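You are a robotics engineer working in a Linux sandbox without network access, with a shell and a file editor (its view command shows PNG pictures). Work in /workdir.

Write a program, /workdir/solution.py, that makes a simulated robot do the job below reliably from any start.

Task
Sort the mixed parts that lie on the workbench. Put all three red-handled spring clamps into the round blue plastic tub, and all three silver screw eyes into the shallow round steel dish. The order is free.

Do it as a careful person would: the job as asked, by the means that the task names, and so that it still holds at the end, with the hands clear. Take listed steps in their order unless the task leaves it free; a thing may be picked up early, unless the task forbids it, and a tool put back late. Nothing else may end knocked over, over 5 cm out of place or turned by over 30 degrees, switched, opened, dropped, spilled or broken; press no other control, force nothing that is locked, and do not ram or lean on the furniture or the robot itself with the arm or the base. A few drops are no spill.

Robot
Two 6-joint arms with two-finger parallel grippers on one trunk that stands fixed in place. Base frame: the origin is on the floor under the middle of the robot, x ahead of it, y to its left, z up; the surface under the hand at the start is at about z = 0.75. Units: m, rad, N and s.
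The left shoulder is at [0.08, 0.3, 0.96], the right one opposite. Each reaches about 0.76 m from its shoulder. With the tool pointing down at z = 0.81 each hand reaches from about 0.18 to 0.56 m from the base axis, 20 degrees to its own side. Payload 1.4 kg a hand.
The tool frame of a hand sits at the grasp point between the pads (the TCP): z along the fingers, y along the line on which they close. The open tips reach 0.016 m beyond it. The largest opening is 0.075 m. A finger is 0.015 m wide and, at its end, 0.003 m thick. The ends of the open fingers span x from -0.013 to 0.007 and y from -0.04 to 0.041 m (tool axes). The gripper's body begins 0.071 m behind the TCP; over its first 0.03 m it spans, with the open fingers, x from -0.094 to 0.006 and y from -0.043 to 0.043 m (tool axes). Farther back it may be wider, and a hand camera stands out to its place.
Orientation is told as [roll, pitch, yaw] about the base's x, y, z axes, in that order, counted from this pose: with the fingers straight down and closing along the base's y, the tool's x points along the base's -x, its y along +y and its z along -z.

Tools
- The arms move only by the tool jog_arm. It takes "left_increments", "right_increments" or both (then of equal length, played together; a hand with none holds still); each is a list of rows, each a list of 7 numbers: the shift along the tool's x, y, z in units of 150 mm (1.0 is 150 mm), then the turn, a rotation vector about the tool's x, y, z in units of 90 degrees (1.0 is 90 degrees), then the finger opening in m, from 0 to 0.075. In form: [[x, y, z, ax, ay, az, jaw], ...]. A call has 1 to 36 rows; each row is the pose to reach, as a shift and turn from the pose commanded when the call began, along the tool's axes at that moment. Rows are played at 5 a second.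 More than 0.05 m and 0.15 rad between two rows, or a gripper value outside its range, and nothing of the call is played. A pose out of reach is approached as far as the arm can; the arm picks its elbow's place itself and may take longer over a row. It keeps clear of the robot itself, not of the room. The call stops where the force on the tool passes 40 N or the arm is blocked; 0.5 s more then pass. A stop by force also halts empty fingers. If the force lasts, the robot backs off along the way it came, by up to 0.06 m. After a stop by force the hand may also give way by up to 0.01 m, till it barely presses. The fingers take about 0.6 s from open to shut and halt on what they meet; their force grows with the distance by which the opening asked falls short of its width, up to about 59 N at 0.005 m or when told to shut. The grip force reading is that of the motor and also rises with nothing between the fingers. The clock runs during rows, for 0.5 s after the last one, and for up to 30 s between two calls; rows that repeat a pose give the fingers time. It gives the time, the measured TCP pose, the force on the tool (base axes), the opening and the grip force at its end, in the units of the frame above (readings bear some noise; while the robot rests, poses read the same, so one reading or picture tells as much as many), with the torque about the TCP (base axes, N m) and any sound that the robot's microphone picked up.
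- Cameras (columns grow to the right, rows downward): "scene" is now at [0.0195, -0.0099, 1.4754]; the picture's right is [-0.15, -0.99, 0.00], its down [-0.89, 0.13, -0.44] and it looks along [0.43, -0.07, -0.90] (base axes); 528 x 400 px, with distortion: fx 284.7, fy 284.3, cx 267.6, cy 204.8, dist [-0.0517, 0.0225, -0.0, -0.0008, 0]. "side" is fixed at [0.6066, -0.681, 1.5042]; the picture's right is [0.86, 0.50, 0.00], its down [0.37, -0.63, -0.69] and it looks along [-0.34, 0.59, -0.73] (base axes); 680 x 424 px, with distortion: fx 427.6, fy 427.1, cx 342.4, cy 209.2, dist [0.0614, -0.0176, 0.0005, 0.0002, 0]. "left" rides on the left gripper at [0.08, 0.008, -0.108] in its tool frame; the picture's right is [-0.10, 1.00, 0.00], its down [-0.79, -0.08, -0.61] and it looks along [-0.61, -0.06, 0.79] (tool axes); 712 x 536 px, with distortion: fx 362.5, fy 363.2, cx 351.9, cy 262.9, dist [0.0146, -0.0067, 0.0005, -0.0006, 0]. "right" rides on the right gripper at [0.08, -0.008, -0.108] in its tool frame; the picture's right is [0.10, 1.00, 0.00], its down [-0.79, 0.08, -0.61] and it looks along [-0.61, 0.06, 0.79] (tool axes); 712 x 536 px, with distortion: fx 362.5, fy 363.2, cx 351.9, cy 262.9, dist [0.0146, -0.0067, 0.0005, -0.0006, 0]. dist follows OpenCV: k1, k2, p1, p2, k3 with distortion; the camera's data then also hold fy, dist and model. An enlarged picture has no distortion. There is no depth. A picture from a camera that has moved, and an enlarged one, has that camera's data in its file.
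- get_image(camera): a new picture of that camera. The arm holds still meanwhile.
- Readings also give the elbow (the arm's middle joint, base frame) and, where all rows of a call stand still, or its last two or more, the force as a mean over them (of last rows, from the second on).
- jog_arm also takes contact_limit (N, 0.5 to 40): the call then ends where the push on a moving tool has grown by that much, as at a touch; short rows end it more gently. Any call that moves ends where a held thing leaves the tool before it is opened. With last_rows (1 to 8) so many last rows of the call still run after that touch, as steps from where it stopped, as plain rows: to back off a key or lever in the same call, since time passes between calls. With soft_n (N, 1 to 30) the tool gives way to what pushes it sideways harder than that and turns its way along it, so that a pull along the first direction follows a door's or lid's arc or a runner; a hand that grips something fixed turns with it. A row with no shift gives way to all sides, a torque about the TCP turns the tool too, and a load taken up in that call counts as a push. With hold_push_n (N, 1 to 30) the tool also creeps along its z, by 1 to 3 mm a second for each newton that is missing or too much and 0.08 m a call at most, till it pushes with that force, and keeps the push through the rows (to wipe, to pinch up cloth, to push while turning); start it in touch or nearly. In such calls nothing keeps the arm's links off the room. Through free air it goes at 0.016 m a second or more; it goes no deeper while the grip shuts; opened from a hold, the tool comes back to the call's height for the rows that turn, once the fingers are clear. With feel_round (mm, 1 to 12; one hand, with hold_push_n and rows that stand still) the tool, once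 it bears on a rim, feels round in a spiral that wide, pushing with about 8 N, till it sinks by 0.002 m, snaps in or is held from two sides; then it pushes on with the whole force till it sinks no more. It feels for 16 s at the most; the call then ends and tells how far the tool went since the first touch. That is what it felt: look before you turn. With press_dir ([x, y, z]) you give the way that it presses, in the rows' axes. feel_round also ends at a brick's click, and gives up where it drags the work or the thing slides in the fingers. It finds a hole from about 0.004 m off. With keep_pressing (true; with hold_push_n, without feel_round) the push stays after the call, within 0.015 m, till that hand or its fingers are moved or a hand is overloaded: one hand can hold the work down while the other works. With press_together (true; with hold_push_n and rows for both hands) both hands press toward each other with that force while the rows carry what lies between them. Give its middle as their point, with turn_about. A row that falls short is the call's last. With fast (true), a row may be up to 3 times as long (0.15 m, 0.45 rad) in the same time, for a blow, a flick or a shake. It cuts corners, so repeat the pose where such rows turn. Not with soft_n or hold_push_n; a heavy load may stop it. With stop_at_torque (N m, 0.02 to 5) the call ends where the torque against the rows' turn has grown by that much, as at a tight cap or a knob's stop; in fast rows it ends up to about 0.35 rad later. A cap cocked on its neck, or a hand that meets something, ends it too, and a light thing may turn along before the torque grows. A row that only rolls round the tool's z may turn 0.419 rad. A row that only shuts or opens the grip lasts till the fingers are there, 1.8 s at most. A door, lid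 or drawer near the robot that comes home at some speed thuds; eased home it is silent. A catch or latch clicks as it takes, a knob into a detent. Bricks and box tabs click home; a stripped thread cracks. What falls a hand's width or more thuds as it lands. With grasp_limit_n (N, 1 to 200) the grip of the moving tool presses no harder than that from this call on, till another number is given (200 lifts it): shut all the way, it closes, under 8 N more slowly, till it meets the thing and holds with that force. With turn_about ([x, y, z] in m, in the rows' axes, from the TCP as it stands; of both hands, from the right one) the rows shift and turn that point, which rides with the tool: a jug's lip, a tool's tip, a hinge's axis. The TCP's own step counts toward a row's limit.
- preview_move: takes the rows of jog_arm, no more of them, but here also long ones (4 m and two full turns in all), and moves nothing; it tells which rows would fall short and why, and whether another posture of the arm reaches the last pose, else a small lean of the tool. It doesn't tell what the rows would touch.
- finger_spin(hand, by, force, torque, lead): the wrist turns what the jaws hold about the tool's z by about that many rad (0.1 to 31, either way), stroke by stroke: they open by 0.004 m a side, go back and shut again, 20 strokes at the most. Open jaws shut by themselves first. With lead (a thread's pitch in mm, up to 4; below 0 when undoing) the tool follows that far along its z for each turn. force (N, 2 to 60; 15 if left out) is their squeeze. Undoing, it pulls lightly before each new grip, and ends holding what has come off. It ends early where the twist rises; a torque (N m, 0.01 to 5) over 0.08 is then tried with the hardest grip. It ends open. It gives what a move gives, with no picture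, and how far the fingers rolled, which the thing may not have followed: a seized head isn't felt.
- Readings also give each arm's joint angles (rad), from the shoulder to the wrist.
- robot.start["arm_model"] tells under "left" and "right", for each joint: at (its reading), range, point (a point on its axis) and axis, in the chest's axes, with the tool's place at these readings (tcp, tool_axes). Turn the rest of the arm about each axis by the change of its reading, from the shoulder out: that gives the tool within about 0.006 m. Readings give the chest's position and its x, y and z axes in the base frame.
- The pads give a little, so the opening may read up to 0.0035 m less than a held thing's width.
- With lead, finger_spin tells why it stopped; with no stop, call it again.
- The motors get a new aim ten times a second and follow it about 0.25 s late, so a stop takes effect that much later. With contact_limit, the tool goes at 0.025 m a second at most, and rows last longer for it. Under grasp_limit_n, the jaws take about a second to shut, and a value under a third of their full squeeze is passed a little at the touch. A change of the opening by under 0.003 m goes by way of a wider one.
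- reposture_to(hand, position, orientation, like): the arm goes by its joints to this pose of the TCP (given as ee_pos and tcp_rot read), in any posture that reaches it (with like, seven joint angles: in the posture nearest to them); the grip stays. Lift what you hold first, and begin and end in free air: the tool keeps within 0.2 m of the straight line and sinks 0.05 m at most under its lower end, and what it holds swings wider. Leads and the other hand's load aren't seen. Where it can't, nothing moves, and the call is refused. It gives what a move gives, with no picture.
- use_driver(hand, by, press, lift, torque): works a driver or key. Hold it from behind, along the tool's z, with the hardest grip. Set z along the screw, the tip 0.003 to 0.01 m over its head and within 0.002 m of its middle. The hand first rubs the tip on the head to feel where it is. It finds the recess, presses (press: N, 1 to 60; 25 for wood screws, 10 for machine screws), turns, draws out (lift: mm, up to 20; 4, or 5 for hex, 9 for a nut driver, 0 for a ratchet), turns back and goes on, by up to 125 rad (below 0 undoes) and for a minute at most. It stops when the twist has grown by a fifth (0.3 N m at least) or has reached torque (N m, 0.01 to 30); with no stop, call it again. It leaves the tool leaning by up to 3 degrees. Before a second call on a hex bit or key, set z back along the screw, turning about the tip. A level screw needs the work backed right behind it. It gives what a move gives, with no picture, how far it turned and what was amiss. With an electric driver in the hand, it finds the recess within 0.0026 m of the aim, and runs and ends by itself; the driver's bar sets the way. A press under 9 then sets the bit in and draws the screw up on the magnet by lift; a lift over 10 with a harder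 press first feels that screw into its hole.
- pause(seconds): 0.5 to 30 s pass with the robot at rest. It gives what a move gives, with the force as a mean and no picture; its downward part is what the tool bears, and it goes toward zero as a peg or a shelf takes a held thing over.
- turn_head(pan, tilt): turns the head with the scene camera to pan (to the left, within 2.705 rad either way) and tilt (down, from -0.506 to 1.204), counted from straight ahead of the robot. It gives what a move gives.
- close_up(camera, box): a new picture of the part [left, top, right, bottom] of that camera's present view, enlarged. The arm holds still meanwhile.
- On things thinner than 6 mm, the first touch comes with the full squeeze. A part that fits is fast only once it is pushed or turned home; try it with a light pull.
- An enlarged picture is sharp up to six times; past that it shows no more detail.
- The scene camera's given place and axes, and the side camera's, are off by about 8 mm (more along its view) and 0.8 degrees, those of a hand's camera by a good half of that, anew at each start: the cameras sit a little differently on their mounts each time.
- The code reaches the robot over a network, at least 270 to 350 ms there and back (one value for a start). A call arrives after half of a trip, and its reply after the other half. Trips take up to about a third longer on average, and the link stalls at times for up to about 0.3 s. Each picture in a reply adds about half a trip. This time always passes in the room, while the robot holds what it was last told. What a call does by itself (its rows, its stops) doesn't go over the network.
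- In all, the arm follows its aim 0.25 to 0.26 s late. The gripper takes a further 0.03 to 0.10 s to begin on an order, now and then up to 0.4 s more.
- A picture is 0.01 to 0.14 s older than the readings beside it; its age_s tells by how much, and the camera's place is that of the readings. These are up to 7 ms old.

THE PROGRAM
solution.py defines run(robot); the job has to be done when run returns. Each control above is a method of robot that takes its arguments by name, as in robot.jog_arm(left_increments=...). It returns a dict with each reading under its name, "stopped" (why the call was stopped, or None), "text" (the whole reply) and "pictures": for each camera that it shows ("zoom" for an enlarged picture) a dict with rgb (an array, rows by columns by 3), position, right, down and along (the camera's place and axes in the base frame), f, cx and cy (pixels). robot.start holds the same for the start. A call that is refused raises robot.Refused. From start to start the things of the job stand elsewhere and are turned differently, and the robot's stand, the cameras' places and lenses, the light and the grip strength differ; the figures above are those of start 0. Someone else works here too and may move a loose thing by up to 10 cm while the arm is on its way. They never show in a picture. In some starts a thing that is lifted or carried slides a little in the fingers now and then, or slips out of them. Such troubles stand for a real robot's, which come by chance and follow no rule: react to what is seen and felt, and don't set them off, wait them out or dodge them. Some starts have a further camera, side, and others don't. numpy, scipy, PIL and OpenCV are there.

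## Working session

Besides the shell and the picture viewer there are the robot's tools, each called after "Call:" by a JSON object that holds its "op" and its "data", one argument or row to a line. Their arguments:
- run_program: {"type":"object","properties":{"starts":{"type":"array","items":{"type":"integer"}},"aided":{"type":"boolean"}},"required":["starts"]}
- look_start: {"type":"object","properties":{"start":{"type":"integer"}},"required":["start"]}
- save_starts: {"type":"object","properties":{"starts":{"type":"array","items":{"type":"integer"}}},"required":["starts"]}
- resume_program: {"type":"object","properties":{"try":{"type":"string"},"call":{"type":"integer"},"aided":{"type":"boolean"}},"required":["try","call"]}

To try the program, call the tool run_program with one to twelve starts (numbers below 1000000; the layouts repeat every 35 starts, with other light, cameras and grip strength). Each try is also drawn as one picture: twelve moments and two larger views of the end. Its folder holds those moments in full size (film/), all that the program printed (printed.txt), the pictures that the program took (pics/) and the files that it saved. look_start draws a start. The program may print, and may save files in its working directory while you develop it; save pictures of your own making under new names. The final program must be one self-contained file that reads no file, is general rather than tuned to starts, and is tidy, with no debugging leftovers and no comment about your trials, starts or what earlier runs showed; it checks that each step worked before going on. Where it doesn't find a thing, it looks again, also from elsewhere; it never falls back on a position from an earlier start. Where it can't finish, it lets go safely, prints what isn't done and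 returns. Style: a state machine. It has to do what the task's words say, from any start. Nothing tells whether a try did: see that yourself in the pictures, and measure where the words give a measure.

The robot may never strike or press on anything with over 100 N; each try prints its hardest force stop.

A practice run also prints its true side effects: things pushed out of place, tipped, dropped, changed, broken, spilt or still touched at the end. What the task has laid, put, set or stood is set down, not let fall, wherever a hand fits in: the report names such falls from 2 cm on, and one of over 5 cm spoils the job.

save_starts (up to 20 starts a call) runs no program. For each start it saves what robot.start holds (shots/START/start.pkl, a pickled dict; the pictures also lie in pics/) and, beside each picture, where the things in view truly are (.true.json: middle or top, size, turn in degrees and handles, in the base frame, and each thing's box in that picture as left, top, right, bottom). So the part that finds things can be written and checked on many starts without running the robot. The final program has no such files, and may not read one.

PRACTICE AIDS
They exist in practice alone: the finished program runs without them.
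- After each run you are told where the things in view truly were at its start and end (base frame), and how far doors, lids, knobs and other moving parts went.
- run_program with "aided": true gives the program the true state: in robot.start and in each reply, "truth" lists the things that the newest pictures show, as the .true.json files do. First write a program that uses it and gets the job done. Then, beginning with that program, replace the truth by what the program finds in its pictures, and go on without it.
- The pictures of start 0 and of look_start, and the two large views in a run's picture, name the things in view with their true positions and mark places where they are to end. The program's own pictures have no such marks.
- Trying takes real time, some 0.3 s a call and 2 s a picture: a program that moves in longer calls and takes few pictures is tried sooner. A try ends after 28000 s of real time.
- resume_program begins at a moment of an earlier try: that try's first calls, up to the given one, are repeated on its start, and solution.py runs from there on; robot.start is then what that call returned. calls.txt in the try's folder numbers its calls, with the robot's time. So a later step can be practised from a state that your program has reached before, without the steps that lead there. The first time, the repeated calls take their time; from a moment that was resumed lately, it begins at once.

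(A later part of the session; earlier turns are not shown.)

```bash
cd /workdir; cat src/10_head.py src/20_vision.py
```

```text
"""Sorts the spring clamps into the round blue tub and the screw eyes into the steel dish.

The head camera maps the bench. The hand cameras, calibrated on the fingertips, guide the last
centimetres of each grasp and each set-down. A state machine checks every step and surveys the
bench again whenever something is not as expected. Units: m, rad, N; base frame unless noted.
"""
import copy
import enum
import functools
import itertools
from dataclasses import dataclass, replace

import cv2
import numpy as np
from scipy import ndimage
from scipy.optimize import least_squares, minimize
from scipy.spatial import cKDTree
from scipy.spatial.transform import Rotation

BENCH_Z = 0.75
FOAM_Z = BENCH_Z + 0.04
TRAVEL_Z = BENCH_Z + 0.125
WORK_AREA = ((0.18, 0.74), (-0.70, 0.60))
PARTS_OF_A_KIND = 3


def polyline(corners, step=0.002):
    """Evenly spaced points along a line through the corners."""
    corners = np.asarray(corners, float)
    run = np.r_[0, np.cumsum(np.linalg.norm(np.diff(corners, axis=0), axis=1))]
    at = np.linspace(0, run[-1], max(2, round(run[-1] / step) + 1))
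    return np.column_stack([np.interp(at, run, column) for column in corners.T])


def heading(angle):
    return np.stack([np.cos(angle), np.sin(angle)], axis=-1)


def wrap(angle):
    return (angle + np.pi) % (2 * np.pi) - np.pi


def distance(a, b):
    return np.linalg.norm(a - b, axis=-1)


def turned(points, angle):
    c, s = np.cos(angle), np.sin(angle)
    return points @ np.array([[c, s], [-s, c]])


def at_height(xy, z):
    xy = np.asarray(xy, float)
    return np.concatenate([xy, np.broadcast_to(z, xy.shape[:-1])[..., None]], axis=-1)


def rotation(vector):
    return Rotation.from_rotvec(vector).as_matrix()


def rotation_vector(matrix):
    return Rotation.from_matrix(matrix).as_rotvec()


# ----------------------------------------------------------------------------------------------
# The things of the job
# ----------------------------------------------------------------------------------------------

@dataclass(frozen=True)
class Vessel:
    name: str
    radius: float           # outside, at the rim
    rim_z: float
    edge_z: float           # where the rim's outer edge shows in pictures
    mouth_radius: float     # inside, at the rim
    floor_radius: float
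    floor_z: float

    def outline(self, xy):
        ring = heading(np.linspace(0, 2 * np.pi, 48))
        return np.vstack([at_height(xy + self.radius * ring, self.rim_z),
                          at_height(xy + (self.floor_radius + 0.005) * ring, BENCH_Z)])


TUB = Vessel("tub", 0.0565, BENCH_Z + 0.085, BENCH_Z + 0.081, 0.051, 0.041, BENCH_Z + 0.003)
DISH = Vessel("dish", 0.075, BENCH_Z + 0.042, BENCH_Z + 0.042, 0.071, 0.056, BENCH_Z + 0.013)


@dataclass(frozen=True)
class Hold:
    """A place on a part, in the part's frame, where the fingers can take it."""
    xy: tuple
    angle: float            # of the gripped faces against the part's axis
    leeway: float           # by how much the fingers may miss it along these faces
    openings: tuple         # of the fingers as they come down on it, the last just clear of it
    widths: tuple           # the least and the most that a good grip reads
    cost: float = 0.0


@dataclass(frozen=True, eq=False)
class Shape:
    """A part at rest, in its own frame: x along it, z up from what it lies on."""
    strokes: list           # runs of points (x, y, z) through its red or shiny pieces
    halo: float             # at this distance from them the bench shows
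    holds: tuple            # the best comes first


def clamp_shapes():
    """An A with red handles and tips and the pivot at the origin: flat, and on one lever."""
    def wall(*corners):
        return np.vstack([at_height(polyline(corners), z) for z in (0.002, 0.005, 0.008, 0.011)])

    flat = [wall((-0.0232, 0.0128 * side), (-0.0053, 0.0083 * side)) for side in (1, -1)]
    flat.append(wall((0.014, 0.003), (0.021, 0.0015), (0.021, -0.0015), (0.014, -0.003)))
    on_lever = rotation((0, 0.243, 0)) @ rotation((np.pi / 2, 0, 0))
    upright = [(stroke - (0, 0, 0.0065)) @ on_lever.T + (0, 0, 0.0083) for stroke in flat]
    body = Hold((-0.003, 0), 0, 0.005, (0.05, 0.04, 0.0315), (0.008, 0.024))
    nose = Hold((0.016, 0), 0, 0.004, (0.028, 0.02, 0.016), (0.003, 0.014), 1.2)
    handles = [Hold((-0.0195, 0.012 * side), -0.25 * side, 0.004, (0.019, 0.015, 0.012),
                    (0.0012, 0.007), 1.2) for side in (1, -1)]
    return Shape(flat, 0.005, (body, nose, *handles)), Shape(upright, 0.005, (body,))


def eye_shape():
    """A drop-shaped ring with the threaded shank along +x."""
    ring = np.array([-0.0245, 0]) + 0.0123 * heading(np.radians(np.linspace(60, 300, 25)))
    neck = (0.0015, 0)
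    lines = [[neck, *ring[:5]], ring[4:21], [*ring[20:], neck], [neck, (0.02, 0)],
             [(0.02, 0), (0.037, 0)]]
    shank = Hold((0.014, 0), 0, 0.007, (0.036, 0.026, 0.018, 0.014), (0.0025, 0.009))
    wire = Hold(ring[12], np.pi / 2, 0.005, (0.019, 0.016, 0.014), (0.0025, 0.009), 1.0)
    holds = (shank, replace(shank, xy=(0.028, 0), leeway=0.005, cost=0.6), wire,
             replace(wire, xy=ring[3], angle=0), replace(wire, xy=ring[21], angle=0))
    return Shape([at_height(polyline(line), 0.004) for line in lines], 0.0075, holds)


@dataclass(frozen=True, eq=False)
class Kind:
    name: str
    vessel: Vessel
    shapes: tuple           # the usual way of lying comes first
    height: float
    scores: tuple           # of a match that is worth a closer look, and of a sure one


CLAMP = Kind("spring clamp", TUB, clamp_shapes(), 0.012, (0.25, 0.42))
EYE = Kind("screw eye", DISH, (eye_shape(),), 0.008, (0.5, 0.8))
KINDS = (CLAMP, EYE)


@dataclass(frozen=True, eq=False)
class Part:
    kind: Kind
    shape: Shape
    xy: np.ndarray
    yaw: float
    z: float                # height of what it lies on
    score: float = 1.0

    @property
    def points(self):
        return self.place(np.vstack(self.shape.strokes))

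    def place(self, points):
        """Points of its shape in the base frame."""
        return at_height(self.xy + turned(points[:, :2], self.yaw), self.z + points[:, 2])


# ----------------------------------------------------------------------------------------------
# Finding things in pictures
# ----------------------------------------------------------------------------------------------

def grid(area, step):
    """Cell centres of a level area ((x from, to), (y from, to)); rows run along x."""
    return np.stack(np.meshgrid(*(np.arange(*span, step) for span in area), indexing="ij"), -1)


def around(xy, reach):
    return tuple((value - reach, value + reach) for value in xy)


def disc(radius):
    size = 2 * round(radius) + 1
    return cv2.getStructuringElement(cv2.MORPH_ELLIPSE, (size, size))


class Camera:
    """The geometry of one picture."""

    def __init__(self, picture):
        self.origin = np.array(picture["position"], float)
        self.axes = np.column_stack([picture[name] for name in ("right", "down", "along")])
        self.focal = np.array([picture["f"], picture.get("fy", picture["f"])])
        self.centre = np.array([picture["cx"], picture["cy"]])
        self.dist = np.array(picture.get("dist", np.zeros(5)), float)
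        self.size = np.array(picture["rgb"].shape[1::-1])

    def pixels(self, points):
        local = (np.asarray(points) - self.origin) @ self.axes
        xy = np.clip(local[..., :2] / np.maximum(local[..., 2:], 1e-3), -1.6, 1.6)
        if self.dist.any():
            k1, k2, p1, p2 = self.dist[:4]
            r2 = (xy ** 2).sum(-1, keepdims=True)
            xy = (xy * (1 + k1 * r2 + k2 * r2 ** 2) + 2 * xy.prod(-1, keepdims=True) * [p1, p2]
                  + (r2 + 2 * xy ** 2) * [p2, p1])
        return xy * self.focal + self.centre

    def followed(self, points, z):
        """Where (x, y) the lines of sight through these points cross the height z."""
        sights = points - self.origin
        return self.origin[:2] + sights[..., :2] * (z - self.origin[2]) / sights[..., 2:]

    def rays(self, pixels):
        """Directions, in the camera's own axes, in which these pixels look."""
        xy = (np.asarray(pixels, float) - self.centre) / self.focal
        xy = cv2.undistortPoints(xy.reshape(-1, 1, 2), np.eye(3), self.dist).reshape(-1, 2)
        return at_height(xy, 1.0)


class View(Camera):
    """A picture with colour measures relative to the bench's wood."""

    def __init__(self, picture):
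        super().__init__(picture)
        rgb = cv2.GaussianBlur(picture["rgb"].astype(np.float32), (0, 0), 0.7)
        red, green, blue = cv2.split(rgb)
        self.light = red
        self.saturation = (red - blue) / (red + 6)
        wood = (self.saturation > 0.45) & (red > 45) & (green > 0.45 * red) & (green < 0.9 * red)
        level, hue = 140.0, 0.9
        if wood.sum() > 500:
            level = float(np.median(red[wood]))
            hue = float(np.percentile((red - green)[wood] / np.maximum(green - blue, 1)[wood], 65))
        # Warmth is high on wood and foam, in shade or sheen, and about zero on anything grey.
        self.warmth = (red - blue) / np.sqrt((red + 6) * level)
        # Redness is zero on wood and on grey, and high on the handles.
        self.redness = (red - green - hue * (green - blue)) / (red + 0.15 * level)
        self.yellowness = np.arctan2(green - blue, red - green)
        self.hidden = np.array(picture.get("blank", np.zeros(red.shape)), np.uint8)

    def sample(self, layer, points):
        """The layer's values where these points appear; NaN where they are out of sight."""
        uv = self.pixels(points).astype(np.float32)
        flat = uv if uv.ndim == 3 else uv.reshape(1, -1, 2)
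        values = cv2.remap(layer, flat, None, cv2.INTER_LINEAR, borderValue=np.nan)
        values[cv2.remap(self.hidden, flat, None, cv2.INTER_NEAREST) > 0] = np.nan
        return values.reshape(uv.shape[:-1])

    def without(self, points, margin=0):
        """The same view with the outline of a convex body marked as out of sight."""
        view = copy.copy(self)
        hull = cv2.convexHull(self.pixels(points).round().astype(np.int32))
        view.hidden = cv2.fillConvexPoly(self.hidden.copy(), hull, 1)
        if margin:
            cv2.polylines(view.hidden, [hull], True, 1, 2 * margin)
        return view


def joined_picture(tiles):
    """Joins pictures taken from one place into one that looks straight down on the bench."""
    step = 0.001
    cells = at_height(grid(WORK_AREA, step), BENCH_Z)
    total, weights = 0, 0
    for tile in tiles:
        camera = Camera(tile)
        uv = camera.pixels(cells).astype(np.float32)
        weight = np.clip(np.minimum(uv, camera.size - 1 - uv).min(-1, keepdims=True) - 1, 0, 30)
        total = total + weight * cv2.remap(tile["rgb"], uv, None, cv2.INTER_CUBIC)
        weights = weights + weight
    cy, cx, _ = (camera.origin - cells[0, 0]) / step
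    return {"rgb": total / np.maximum(weights, 1e-6), "blank": weights[..., 0] == 0,
            "position": camera.origin, "right": (0, 1, 0), "down": (1, 0, 0), "along": (0, 0, -1),
            "f": (camera.origin[2] - BENCH_Z) / step, "cx": cx, "cy": cy}


class PartFinder:
    """Matches the shapes of one kind of part against a view, seen from above at height z."""

    STEP = 0.001

    def __init__(self, view, kind, area, z):
        self.view, self.kind, self.z = view, kind, z
        self.plane = z + kind.height / 2
        self.corner = np.array([span[0] for span in area])
        self.evidence = self.weigh(at_height(grid(area, self.STEP), self.plane))
        self.coarse, self.fine = (cv2.GaussianBlur(self.evidence, (0, 0), sigma)
                                  for sigma in (1.8, 0.8))

    def weigh(self, cells):
        """About 1 on thin red things (for clamps) or thin grey things (for eyes), else 0."""
        view, step = self.view, self.STEP
        layer = view.sample(view.redness if self.kind is CLAMP else view.warmth, cells)
        unseen = np.isnan(layer)
        layer[unseen] = 0
        if self.kind is CLAMP:
            ground = cv2.morphologyEx(cv2.GaussianBlur(layer, (0, 0), 0.002 / step),
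                                      cv2.MORPH_OPEN, disc(0.016 / step))
            evidence = (layer - np.maximum(ground, -0.03) - 0.08) / 0.22
        else:
            ground = cv2.morphologyEx(layer, cv2.MORPH_CLOSE, disc(0.007 / step))
            evidence = ((ground - layer) / np.maximum(ground, 0.3) - 0.1) / 0.55
        return np.where(unseen, np.float32(0), np.clip(evidence, 0, 1.2))

    def pattern(self, part):
        """Where the part's strokes would show, and a fringe around them where it wouldn't."""
        strokes = [self.view.followed(part.place(stroke), self.plane)
                   for stroke in part.shape.strokes]
        points = np.vstack(strokes)
        fringe = (points[::3, None] + part.shape.halo * heading(np.arange(7) * 0.9)).reshape(-1, 2)
        clear = cKDTree(points).query(fringe)[0] > 0.85 * part.shape.halo
        return [*strokes, fringe[clear]]

    def scores(self, layer, pattern, shifts):
        def read(xy):
            cells = np.float32((xy - self.corner + shifts[:, None]) / self.STEP)
            return cv2.remap(layer, cells[..., ::-1], None, cv2.INTER_LINEAR).mean(1)

        *strokes, fringe = map(read, pattern)
        return 0.6 * np.mean(strokes, 0) + 0.4 * np.min(strokes, 0) - 1.3 * fringe

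    def best_match(self, shape, xy, yaws, reach):
        """The best place for the shape within reach of xy, starting from one of the yaws."""
        shifts = grid(around((0, 0), reach + 1e-6), 0.003).reshape(-1, 2)
        guesses = [Part(self.kind, shape, xy, yaw, self.z) for yaw in yaws]
        table = np.array([self.scores(self.coarse, self.pattern(guess), shifts)
                          for guess in guesses])
        row, column = np.unravel_index(table.argmax(), table.shape)
        part = replace(guesses[row], xy=xy + shifts[column])
        pattern = self.pattern(part)

        def misfit(change):
            moved = [part.xy + turned(points - part.xy, change[2]) for points in pattern]
            return -self.scores(self.fine, moved, change[None, :2])[0]

        simplex = np.vstack([np.zeros(3), np.diag([0.002, 0.002, 0.07])])
        fit = minimize(misfit, np.zeros(3), method="Nelder-Mead",
                       options={"initial_simplex": simplex, "xatol": 1e-3, "fatol": 2e-3})
        return replace(part, xy=part.xy + fit.x[:2], yaw=wrap(part.yaw + fit.x[2]), score=-fit.fun)

    def all_matches(self):
        mass = cv2.GaussianBlur(np.where(self.evidence > 0.35, self.evidence, 0), (0, 0),
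                                0.01 / self.STEP)
        peaks = np.argwhere((mass == ndimage.maximum_filter(mass, 15)) & (mass > 0.045))
        yaws = np.radians(np.arange(0, 360, 8))
        usual, *others = self.kind.shapes
        for cell in sorted(peaks, key=lambda cell: -mass[tuple(cell)])[:14]:
            seed = self.corner + cell * self.STEP
            matches = [self.best_match(usual, seed, yaws, 0.03)]
            if matches[0].score < 0.7:
                matches += [self.best_match(shape, seed, yaws, 0.03) for shape in others]
            yield max(matches, key=lambda part: part.score - 0.1 * (part.shape is not usual))


def find_parts(view, kind, area, z=BENCH_Z):
    """The parts of one kind that lie in the area at height z, best match first."""
    matches = PartFinder(view, kind, area, z).all_matches()
    return distinct([part for part in matches if part.score > kind.scores[0]])


def track_part(view, part, reach):
    """The part as the view shows it, given that it lies much as before; None if it's gone."""
    finder = PartFinder(view, part.kind, around(part.xy, reach + 0.06), part.z)
    seen = finder.best_match(part.shape, part.xy, part.yaw + np.linspace(-0.28, 0.28, 5), reach)
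    return seen if seen.score > part.kind.scores[0] else None


def distinct(parts):
    """Keeps the best of any matches that claim the same piece."""
    kept = []
    for part in sorted(parts, key=lambda part: -part.score):
        shared = [np.mean(distance(part.points[:, None, :2], other.points[:, :2]).min(1) < 0.004)
                  for other in kept]
        if max(shared, default=0) < 0.3:
            kept.append(part)
    return kept


def rim_edge(view, vessel, centre, search):
    """Points on the outer edge of a rim that is expected about this centre (x, y, z)."""
    step = 0.0004
    radii = vessel.radius + np.arange(-search - 0.005, search + 0.005, step)
    spokes = heading(np.linspace(0, 2 * np.pi, 120, endpoint=False))
    points = centre + at_height(spokes[:, None] * radii[:, None], 0)
    profiles = view.sample(view.saturation if vessel is TUB else view.warmth, points)
    slopes = ndimage.gaussian_filter1d(profiles, 0.0006 / step, axis=1, order=1) / step
    edge = []
    for spoke, profile, slope in zip(points, profiles, slopes):
        if np.isnan(slope).any():
            continue
        first, last = 5, len(radii) - 5
        if vessel is TUB:
            # The lip is bluer than anything beside it; its edge is the first rise outside it.
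            first = ndimage.uniform_filter1d(profile, 7)[:last].argmin()
            last = first + round(0.007 / step)
        index = first + slope[first:last].argmax()
        if slope[index] > 35:
            edge.append(spoke[index])
    return np.reshape(edge, (-1, 3))


def fit_rim(view, vessel, xy):
    """The centre (x, y, z) of the vessel's rim near xy, or None if it isn't there."""
    def misfit(centre):
        return distance(view.followed(edge, centre[2]), centre[:2]) - vessel.radius

    centre = np.r_[xy, vessel.edge_z]
    for search in (0.010, 0.004):
        edge = rim_edge(view, vessel, centre, search)
        if len(edge) < 40:
            return None
        centre = least_squares(
            lambda c: np.r_[misfit(c) / 0.001, (c[2] - vessel.edge_z) / 0.005],
            centre, loss="cauchy", x_scale=0.001).x
    on_rim = edge[np.abs(misfit(centre)) < 0.002]
    if len(on_rim) < max(40, 0.5 * len(edge)):
        return None
    lip, wall = (view.sample(view.saturation, centre + (on_rim - centre) * share)
                 for share in (0.96, 0.75))
    blueness = np.median(np.nan_to_num(wall - lip))
    right_colour = blueness > 0.07 if vessel is TUB else blueness < 0.11
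    right_size = abs(centre[2] - vessel.edge_z) < 0.012 + 0.06 * (view.origin[2] - vessel.rim_z)
    return centre if right_colour and right_size else None


def find_vessel(view, vessel, area):
    """Looks for a grey disc of the vessel's size, with a blue lip if it is the tub."""
    step = 0.002
    margin = vessel.radius + 0.02
    cells = grid([(low - margin, high + margin) for low, high in area], step)
    points = at_height(cells, vessel.edge_z)
    grey = np.nan_to_num(np.clip((0.3 - view.sample(view.warmth, points)) / 0.12, -1, 1))
    radius = np.linalg.norm(grid(around((0, 0), margin), step) + step / 2, axis=-1)
    inside = (radius < vessel.radius - 0.003) & (radius > vessel.radius * 0.6)
    outside = (radius > vessel.radius + 0.003) & (radius < vessel.radius + 0.016)
    kernel = (inside / inside.sum() - outside / outside.sum()).astype(np.float32)
    match = cv2.filter2D(grey, -1, kernel, borderType=cv2.BORDER_CONSTANT)
    peaks = np.argwhere((match == ndimage.maximum_filter(match, 21)) & (match > 0.5))
    for cell in sorted(peaks, key=lambda cell: -match[tuple(cell)])[:4]:
        centre = fit_rim(view, vessel, cells[tuple(cell)])
        if centre is not None:
            return centre
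    return None
```

```bash
cd /workdir; cat src/30_mount.py src/40_arm.py src/50_scene.py
```

```text
def find_fingertip(view, expected, side):
    """The pixel at the point of the dark wedge near the expected pixel, or None."""
    inside = [(0, 4), (1, 8), (2, 13), (4, 20)]
    outside = [(-3, -4), (0, -4), (3, -4), (10, 3), (13, 8), (17, 14), (-9, 4), (-11, 10),
               (-13, 18)]
    reach = 34
    u, v = expected.round().astype(int)

    def probes(offsets):
        return np.array([view.light[v + dv - reach:v + dv + reach,
                                    u + side * du - reach:u + side * du + reach]
                         for du, dv in offsets]) + 5

    dark, bright = probes(inside).max(0), probes(outside).min(0)
    row, column = np.unravel_index((bright / dark).argmax(), dark.shape)
    if bright[row, column] < 1.6 * dark[row, column]:
        return None
    level = (bright[row, column] + dark[row, column]) / 2 - 5
    u, v, zoom = u + column - reach, v + row - reach, 4
    patch = cv2.resize(view.light[v - 8:v + 12, u - 12:u + 12], None, fx=zoom, fy=zoom,
                       interpolation=cv2.INTER_CUBIC)
    labels, _ = ndimage.label(patch < level)
    rows, columns = np.nonzero((labels == labels[12 * zoom, 12 * zoom]) & (labels > 0))
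    if len(rows) == 0 or rows.min() == 0:
        return None
    point = np.array([columns[rows < rows.min() + 2.5 * zoom].mean(), rows.min() - 0.5])
    return (point + 0.5) / zoom - 0.5 + (u - 12, v - 8)


class CameraMount:
    """Where a hand camera really sits, learnt from where it sees the fingertips."""

    def __init__(self, view, pose):
        axes = tool_axes(pose)
        self.origin, self.axes = (view.origin - pose[:3]) @ axes, axes.T @ view.axes
        self.shift, self.turn = np.zeros(3), np.eye(3)
        self.sightings = []

    def hand_pose(self, view):
        """The hand's pose as it was read when the picture was taken."""
        axes = view.axes @ self.axes.T
        return pose_of(view.origin - axes @ (self.origin + [0, 0, TIP_BEYOND_TCP]), axes)

    def learn(self, view, pose, opening):
        for side in (-1, 1):
            tip = np.array([[0.006, side * (opening / 2 + 0.0012), 0]])
            pixel = find_fingertip(view, view.pixels(carried(tip, pose))[0], side)
            if pixel is not None:
                self.sightings.append((tip[0] - self.origin, view.rays(pixel)[0, :2]))
        if not self.sightings:
            return
        tips, seen = map(np.array, zip(*self.sightings))

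        def misfit(p):
            local = (tips - p[:3]) @ rotation(p[3:]) @ self.axes
            return np.r_[(local[:, :2] / local[:, 2:] - seen).ravel() / 0.002, p / 0.008]

        fit = least_squares(misfit, np.zeros(6), loss="soft_l1", x_scale=0.001)
        self.shift, self.turn = fit.x[:3], rotation(fit.x[3:])

    def correct(self, view, pose):
        axes = tool_axes(pose)
        view.origin = view.origin + axes @ self.shift
        view.axes = axes @ self.turn @ axes.T @ view.axes


# ----------------------------------------------------------------------------------------------
# The arms. A pose is (x, y, z, yaw, tilt, lean) of the point between the fingertips: tilt swings
# the tips forward along the hand's heading, and lean swings them sideways.
# ----------------------------------------------------------------------------------------------

TOOL_DOWN = np.diag([-1.0, 1.0, -1.0])
TIP_BEYOND_TCP = 0.016
FULLY_OPEN = 0.075


def tool_axes(poses):
    angles = np.asarray(poses)[..., [3, 5, 4]] * [1, 1, -1]
    return Rotation.from_euler("ZXY", angles).as_matrix() @ TOOL_DOWN


def pose_of(tcp, axes):
    yaw, lean, pitch = Rotation.from_matrix(axes @ TOOL_DOWN).as_euler("ZXY")
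    return np.r_[tcp + TIP_BEYOND_TCP * axes[:, 2], yaw, -pitch, lean]


def tcp_of(pose):
    return pose[:3] - TIP_BEYOND_TCP * tool_axes(pose)[:, 2]


def raised(poses, height):
    return poses + np.array([0, 0, height, 0, 0, 0])


def with_z(poses, z):
    return poses * (1, 1, 0, 1, 1, 1) + (0, 0, z, 0, 0, 0)


def drawn_back(poses, z):
    """The poses moved back along the fingers until the tips are at height z."""
    along = tool_axes(poses)[..., 2]
    shift = along * (z - poses[..., 2:3]) / along[..., 2:]
    return poses + np.concatenate([shift, 0 * shift], axis=-1)


def path(waypoints, step, turn=0.12):
    """Poses after the first waypoint, no farther apart than the step and the turn."""
    poses = []
    for start, end in zip(waypoints, waypoints[1:]):
        change = end - start
        count = max(np.linalg.norm(change[:3]) / step, np.abs(change[3:]).sum() / turn, 1)
        poses.extend(np.linspace(start, end, int(np.ceil(count)) + 1)[1:])
    return np.array(poses)


def box(*choices):
    """Rows with all combinations of the choices."""
    return np.array(list(itertools.product(*choices)))


def hand_bodies(opening):
    """Convex pieces of the gripper and its camera, in tool axes from the fingertips."""
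    sections = [(0, -0.003, 0.003), (-0.024, -0.022, 0.009), (-0.059, -0.050, 0.024),
                (-0.068, -0.090, 0.024), (-0.079, -0.090, 0.024)]
    bodies = []
    for side in (1, -1):
        levels = [box((0.006, rear), side * (opening / 2 + np.array([0, thickness])), [z])
                  for z, rear, thickness in sections]
        bodies += [np.vstack(pair) for pair in zip(levels, levels[1:])]
    return bodies + [box((0.008, -0.094), (-0.034, 0.034), (-0.07, -0.084)),
                     box((0.008, -0.094), (-0.044, 0.044), (-0.084, -0.12)),
                     box((-0.01, -0.078), (-0.034, 0.034), (-0.12, -0.19)),
                     box((0.068, 0.104), (-0.022, 0.022), (-0.118, -0.15))]


@functools.cache
def hand_cloud(opening):
    """Points all over the hand, in tool axes from the fingertips."""
    points = np.vstack([polyline(pair, 0.009) for body in hand_bodies(opening)
                        for pair in itertools.combinations(body, 2)])
    corners = np.vstack(hand_bodies(opening))
    cells = np.round(points / np.where(points[:, 2:] > -0.03, 0.005, 0.018))
    return np.unique(np.vstack([corners, points[np.unique(cells, axis=0, return_index=True)[1]]]),
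                     axis=0)


def carried(cloud, poses):
    """Points given in tool axes from the fingertips, in the base frame for each pose."""
    return poses[..., None, :3] + cloud @ np.swapaxes(tool_axes(poses), -1, -2)


class Kinematics:
    def __init__(self, start, hand):
        model = start["arm_model"][hand]
        real = np.linalg.norm(model["axis"], axis=1) > 0.5
        chest, origin = np.array(start["chest axes"]), np.array(start["chest position"])
        self.rest = np.array(model["at"])[real]
        self.limits = np.array(model["range"])[real] + [0.06, -0.06]
        self.limits[-1] += [0.15, -0.15]
        self.points = np.array(model["point"])[real] @ chest + origin
        self.axes = np.array(model["axis"])[real] @ chest
        self.tool = (np.array(model["tool_axes"]) @ chest).T
        self.tip = np.array(model["tcp"]) @ chest + origin + TIP_BEYOND_TCP * self.tool[:, 2]
        self.base = self.points[0, :2]

    def bearing(self, xy):
        """The direction in which the arm points to reach xy."""
        offset = xy - self.base
        return np.arctan2(offset[..., 1], offset[..., 0])

    def forward(self, angles):
        turn, shift = np.tile(np.eye(3), (len(angles), 1, 1)), 0
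        pivots, axes = [], []
        for point, axis, change in zip(self.points, self.axes, (angles - self.rest).T):
            pivots.append(turn @ point + shift)
            axes.append(turn @ axis)
            turn = turn @ rotation(change[:, None] * axis)
            shift = pivots[-1] - turn @ point
        return turn @ self.tip + shift, turn @ self.tool, np.stack(pivots, 1), np.stack(axes, 1)

    def reaches(self, poses):
        """Which of the poses the arm can take with some joint travel to spare."""
        angles = np.tile(self.rest, (len(poses), 1))
        angles[:, 0] = self.bearing(poses[:, :2])
        angles[:, -1] = angles[:, 0] - poses[:, 3]
        wanted = tool_axes(poses)
        for _ in range(20):
            angles = np.clip(angles, *self.limits.T)
            tip, tool, pivots, axes = self.forward(angles)
            error = np.c_[poses[:, :3] - tip, 0.2 * rotation_vector(wanted @ tool.swapaxes(1, 2))]
            slopes = np.concatenate([np.cross(axes, tip[:, None] - pivots), 0.2 * axes], axis=2)
            change = np.linalg.solve(slopes @ slopes.swapaxes(1, 2) + 1e-4 * np.eye(6),
                                     slopes @ error[..., None])[..., 0]
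            angles = angles + change / np.maximum(1, np.abs(change).max(1, keepdims=True) / 0.4)
        return np.linalg.norm(error, axis=1) < 0.001


class Stopped(Exception):
    """A move ended short of its goal."""


class Arm:
    """One arm with its gripper and camera. `pose` is measured and `aim` is commanded."""

    def __init__(self, robot, hand):
        self.robot, self.hand = robot, hand
        side = 1 if hand == "left" else -1
        self.parking = np.array([0.13, 0.55 * side, 0.98, 1.3 * side, 0, 0])
        self.home = np.array([0.32, 0.30 * side, 0.94, 0, 0.1, 0])
        self.standby = np.array([0.39, 0.32 * side, 0.89, 0, 0.1, 0])   # over the bench
        self.parked = False
        self.kinematics = Kinematics(robot.start, hand)
        self.height_error = 0.0     # by how much the readings lie above the bench's frame
        self.opening = FULLY_OPEN
        self.read(robot.start)
        self.aim = self.pose
        view = View(robot.start["pictures"][hand])
        self.mount = CameraMount(view, self.pose)
        self.mount.learn(view, self.pose, self.width)

    @property
    def holds(self):
        return self.opening == 0 and self.width > 0.0012

    def read(self, reply):
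        axes = Rotation.from_euler("xyz", reply[f"{self.hand}_tcp_rot"]).as_matrix() @ TOOL_DOWN
        pose = pose_of(np.array(reply[f"{self.hand}_ee_pos"]), axes)
        self.pose = raised(pose, -self.height_error)
        self.width = reply[f"{self.hand}_gripper_width"]

    def correct_height(self, error):
        """Takes in that something of known height was met this much higher than expected."""
        self.height_error += error
        self.pose, self.aim = raised(self.pose, -error), raised(self.aim, -error)

    def rows(self, poses):
        axes, tcp = tool_axes(self.aim), tcp_of(self.aim)
        rows = [[*(tcp_of(pose) - tcp) @ axes / 0.15,
                 *rotation_vector(axes.T @ tool_axes(pose)) / (np.pi / 2), self.opening]
                for pose in poses]
        return {f"{self.hand}_increments": np.array(rows).tolist()}

    def can_follow(self, *waypoints):
        rows = self.rows(path([self.aim, *waypoints], 0.06, 0.5))
        return f"{self.hand} hand would fall short" not in self.robot.preview_move(**rows)

    def jog(self, poses, **options):
        reply = self.robot.jog_arm(**self.rows(poses), **options)
        self.read(reply)
        # A call that is cut short leaves the robot's own aim about where the hand has got to.
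        cut_short = reply["stopped"] or any("out of reach" in key for key in reply)
        self.aim = self.pose if cut_short else poses[-1]
        if reply["stopped"]:
            raise Stopped(reply["stopped"].split(";")[0])

    def move(self, *waypoints, step=0.03):
        poses = path([self.aim, *waypoints], step)
        for first in range(0, len(poses), 30):
            piece = poses[first:first + 30]
            self.jog(piece)
            miss = np.abs(self.pose - piece[-1])
            if miss[:3].max() > 0.03 or miss[3:].max() > 0.15:
                raise Stopped("the hand fell short of its goal")

    def sink_to(self, goal):
        """Comes down slowly, allowing for the lag that the last descent has shown."""
        aim = goal + self.aim - self.pose
        self.move(with_z(aim, (2 * self.aim[2] + aim[2]) / 3), aim, step=0.006)

    def touch_down(self, z):
        """Lets the hand sink until it bears on something; tells how far above z that is."""
        rows = int(np.clip((self.pose[2] - z + 0.025) / 0.003, 6, 30))
        self.jog([self.aim] * rows, hold_push_n=4, press_dir=(-tool_axes(self.aim)[2]).tolist())
        self.aim = with_z(self.aim, self.pose[2] - 0.01)    # the soft joints give by about this
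        return self.pose[2] - z

    def set_fingers(self, opening):
        self.opening = opening
        self.jog([self.aim] * 2)

    def rise(self):
        if self.aim[2] < TRAVEL_Z - 0.005:
            self.move(raised(self.aim, 0.005), with_z(self.aim, TRAVEL_Z + 0.005), step=0.02)

    def park(self):
        """Takes the arm out of the head camera's view."""
        if not self.parked:
            self.rise()
            self.move(self.home)
            self.swing_to(self.parking)
            self.parked = True

    def unpark(self):
        if self.parked:
            self.parked = False
            self.swing_to(self.home)

    def swing_to(self, pose):
        """Goes by the joints, which is only for free air."""
        angles = Rotation.from_matrix(tool_axes(pose) @ TOOL_DOWN).as_euler("xyz")
        tcp = tcp_of(raised(pose, self.height_error))
        reply = self.robot.reposture_to(hand=self.hand, position=tcp.tolist(),
                                        orientation=angles.tolist())
        self.read(reply)
        self.aim = self.pose if reply["stopped"] else pose

    def look(self):
        """A picture from the hand's camera, with the hand itself marked as hidden."""
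        view = View(self.robot.get_image(camera=self.hand)["pictures"][self.hand])
        view.origin[2] -= self.height_error
        self.pose = self.mount.hand_pose(view)
        if self.width > 0.03:
            self.mount.learn(view, self.pose, self.width)
        self.mount.correct(view, self.pose)
        for body in hand_bodies(self.width)[:-1]:
            view = view.without(carried(body, self.pose), 2)
        return view


# ----------------------------------------------------------------------------------------------
# What is known of the bench, and where the hand has room
# ----------------------------------------------------------------------------------------------

MAP_STEP = 0.003
POST_SIDE_Y = -0.3      # fixtures to the right of this may be tall; trays and foam are low


def signed_distances(mask):
    if not mask.any():
        return np.ones(mask.shape)
    return (ndimage.distance_transform_edt(~mask) - ndimage.distance_transform_edt(mask)) * MAP_STEP


def gap_to_block(side, above):
    """Distance to a block from a point that lies this far beside it and above it."""
    return np.where((side > 0) & (above > 0), np.hypot(side, above), np.maximum(side, above))


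class Scene:
    """The vessels, the loose parts and the fixtures, mapped from the head camera's top view."""

    def __init__(self, view, vessels):
        self.vessels = dict(vessels)
        self.corner = np.array([span[0] for span in WORK_AREA])
        self.find_vessels(view, WORK_AREA)
        self.map_fixtures(view)
        self.parts = self.find_loose_parts(view, WORK_AREA)

    def find_vessels(self, view, area):
        """Puts the vessels that the view shows in the area on the map; tells how far they moved."""
        moves = [0.0]
        for vessel in (TUB, DISH):
            centre = find_vessel(view, vessel, area)
            if centre is not None:
                xy = view.followed(centre, vessel.edge_z)
                moves.append(distance(xy, self.vessels.get(vessel, xy)))
                self.vessels[vessel] = xy
        return max(moves)

    def map_fixtures(self, view):
        cells = grid(WORK_AREA, MAP_STEP)
        for vessel, xy in self.vessels.items():
            view = view.without(vessel.outline(xy), 8)
        warmth = view.sample(view.warmth, at_height(cells, BENCH_Z))
        yellowness = view.sample(cv2.blur(view.yellowness, (5, 5)), at_height(cells, FOAM_Z))

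        wood = ndimage.binary_opening(warmth > 0.35, disc(3))
        front_rows = ndimage.grey_opening(np.where(wood.any(0), wood.argmax(0), len(wood)), 71)
        depth = (np.arange(len(wood))[:, None] - front_rows) * MAP_STEP     # from the front edge
        grey = ndimage.binary_opening((warmth < 0.27) & (depth >= 0), disc(3))
        post_side = cells[..., 1] < POST_SIDE_Y
        at_the_back = (cells[..., 0] > WORK_AREA[0][1] - 0.05) | (post_side & (depth > 0.2))
        fixtures = ndimage.binary_propagation(grey & at_the_back, mask=grey)
        # The post mirrors the wood, so all that lies a little behind its foot is taken for tall.
        tall = np.cumsum(fixtures & post_side, axis=0).astype(bool).cumsum(0) * MAP_STEP > 0.035

        yellow = yellowness > np.nanmedian(yellowness[wood & (depth < 0.2)]) + 0.14
        foam = np.uint8(ndimage.binary_opening(yellow & wood & (depth > 0.2), disc(5)))
        if foam.any():
            cv2.fillConvexPoly(foam, cv2.convexHull(cv2.findNonZero(foam)), 1)

        self.to_foam = signed_distances(foam > 0)
        self.to_fixtures = signed_distances(fixtures)
        self.to_tall = signed_distances(tall)
        self.to_edge = signed_distances(depth < 0)

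    def lookup(self, layer, xy):
        cell = np.round((xy - self.corner) / MAP_STEP).astype(int)
        return layer[np.clip(cell[..., 0], 0, layer.shape[0] - 1),
                     np.clip(cell[..., 1], 0, layer.shape[1] - 1)]

    def find_loose_parts(self, view, area):
        """All parts in the area that aren't in their own vessel, each on what it lies on."""
        def at_level(part, z):
            return replace(part, xy=view.followed(at_height(part.xy, part.z), z), z=z)

        parts = []
        for kind in KINDS:
            if kind.vessel in self.vessels:
                view = view.without(kind.vessel.outline(self.vessels[kind.vessel]), 3)
            for part in find_parts(view, kind, area):
                in_dish, on_foam = at_level(part, DISH.floor_z), at_level(part, FOAM_Z)
                if DISH in self.vessels and distance(in_dish.xy, self.vessels[DISH]) < 0.06:
                    parts.append(in_dish)
                elif self.lookup(self.to_foam, on_foam.xy) < -0.005:
                    parts.append(on_foam)
                elif min(self.lookup(self.to_fixtures, part.xy),
                         self.lookup(self.to_edge, part.xy)) > -0.003:
                    parts.append(part)
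        return parts

    def shift(self, offset):
        """Moves the whole map, to bring it in line with what a hand's camera sees."""
        self.corner = self.corner + offset
        self.vessels = {vessel: xy + offset for vessel, xy in self.vessels.items()}
        self.parts = [replace(part, xy=part.xy + offset) for part in self.parts]

    def vessel_at(self, xy):
        return next((vessel for vessel, centre in self.vessels.items()
                     if distance(xy, centre) < vessel.floor_radius + 0.004), None)

    def room(self, poses, cloud, floor_z=BENCH_Z, inside=None):
        """For each pose, the least gap between the cloud's points and anything but parts."""
        points = carried(cloud, poses)
        xy, z = points[..., :2], points[..., 2]
        from_tips = np.linalg.norm(cloud, axis=1)
        gaps = [np.where(from_tips > 0.07, z - floor_z, 1),
                gap_to_block(xy[..., 0] - 0.155, z - 0.865),    # the robot's own body
                self.lookup(self.to_tall, xy) - 0.01]
        if floor_z < FOAM_Z:
            gaps.append(gap_to_block(self.lookup(np.minimum(self.to_foam, self.to_fixtures), xy),
                                     z - FOAM_Z))
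        for vessel, centre in self.vessels.items():
            radius = distance(xy, centre)
            side = radius - vessel.radius
            if vessel is inside:
                wall = np.interp(z, (vessel.floor_z, vessel.rim_z),
                                 (vessel.floor_radius, vessel.mouth_radius))
                side = np.where(side > 0.025, side, wall - radius)
            gaps.append(gap_to_block(side, z - vessel.rim_z))
        # The hand's true direction is a few degrees off, which counts more away from the tips.
        return (np.min(gaps, axis=0) - 0.04 * from_tips).min(-1)

    def wrist_room(self, arm, poses):
        """The gap between tall fixtures and the wrist's motor, which juts out from the arm."""
        wrist = carried(np.array([[-0.044, 0, -0.18]]), poses)[..., 0, :2]
        motor = wrist + 0.08 * heading(arm.kinematics.bearing(wrist))
        return self.lookup(self.to_tall, motor) - 0.05

    def room_by_parts(self, poses, cloud):
        """For each pose, the least gap between the cloud's low points and any loose part."""
        if not self.parts:
            return np.ones(len(poses))
        tree = cKDTree(np.vstack([part.points for part in self.parts]))
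        gaps, _ = tree.query(carried(cloud[cloud[:, 2] > -0.04], poses), distance_upper_bound=0.03)
        return np.minimum(gaps.min(-1), 0.03) - 0.003
```

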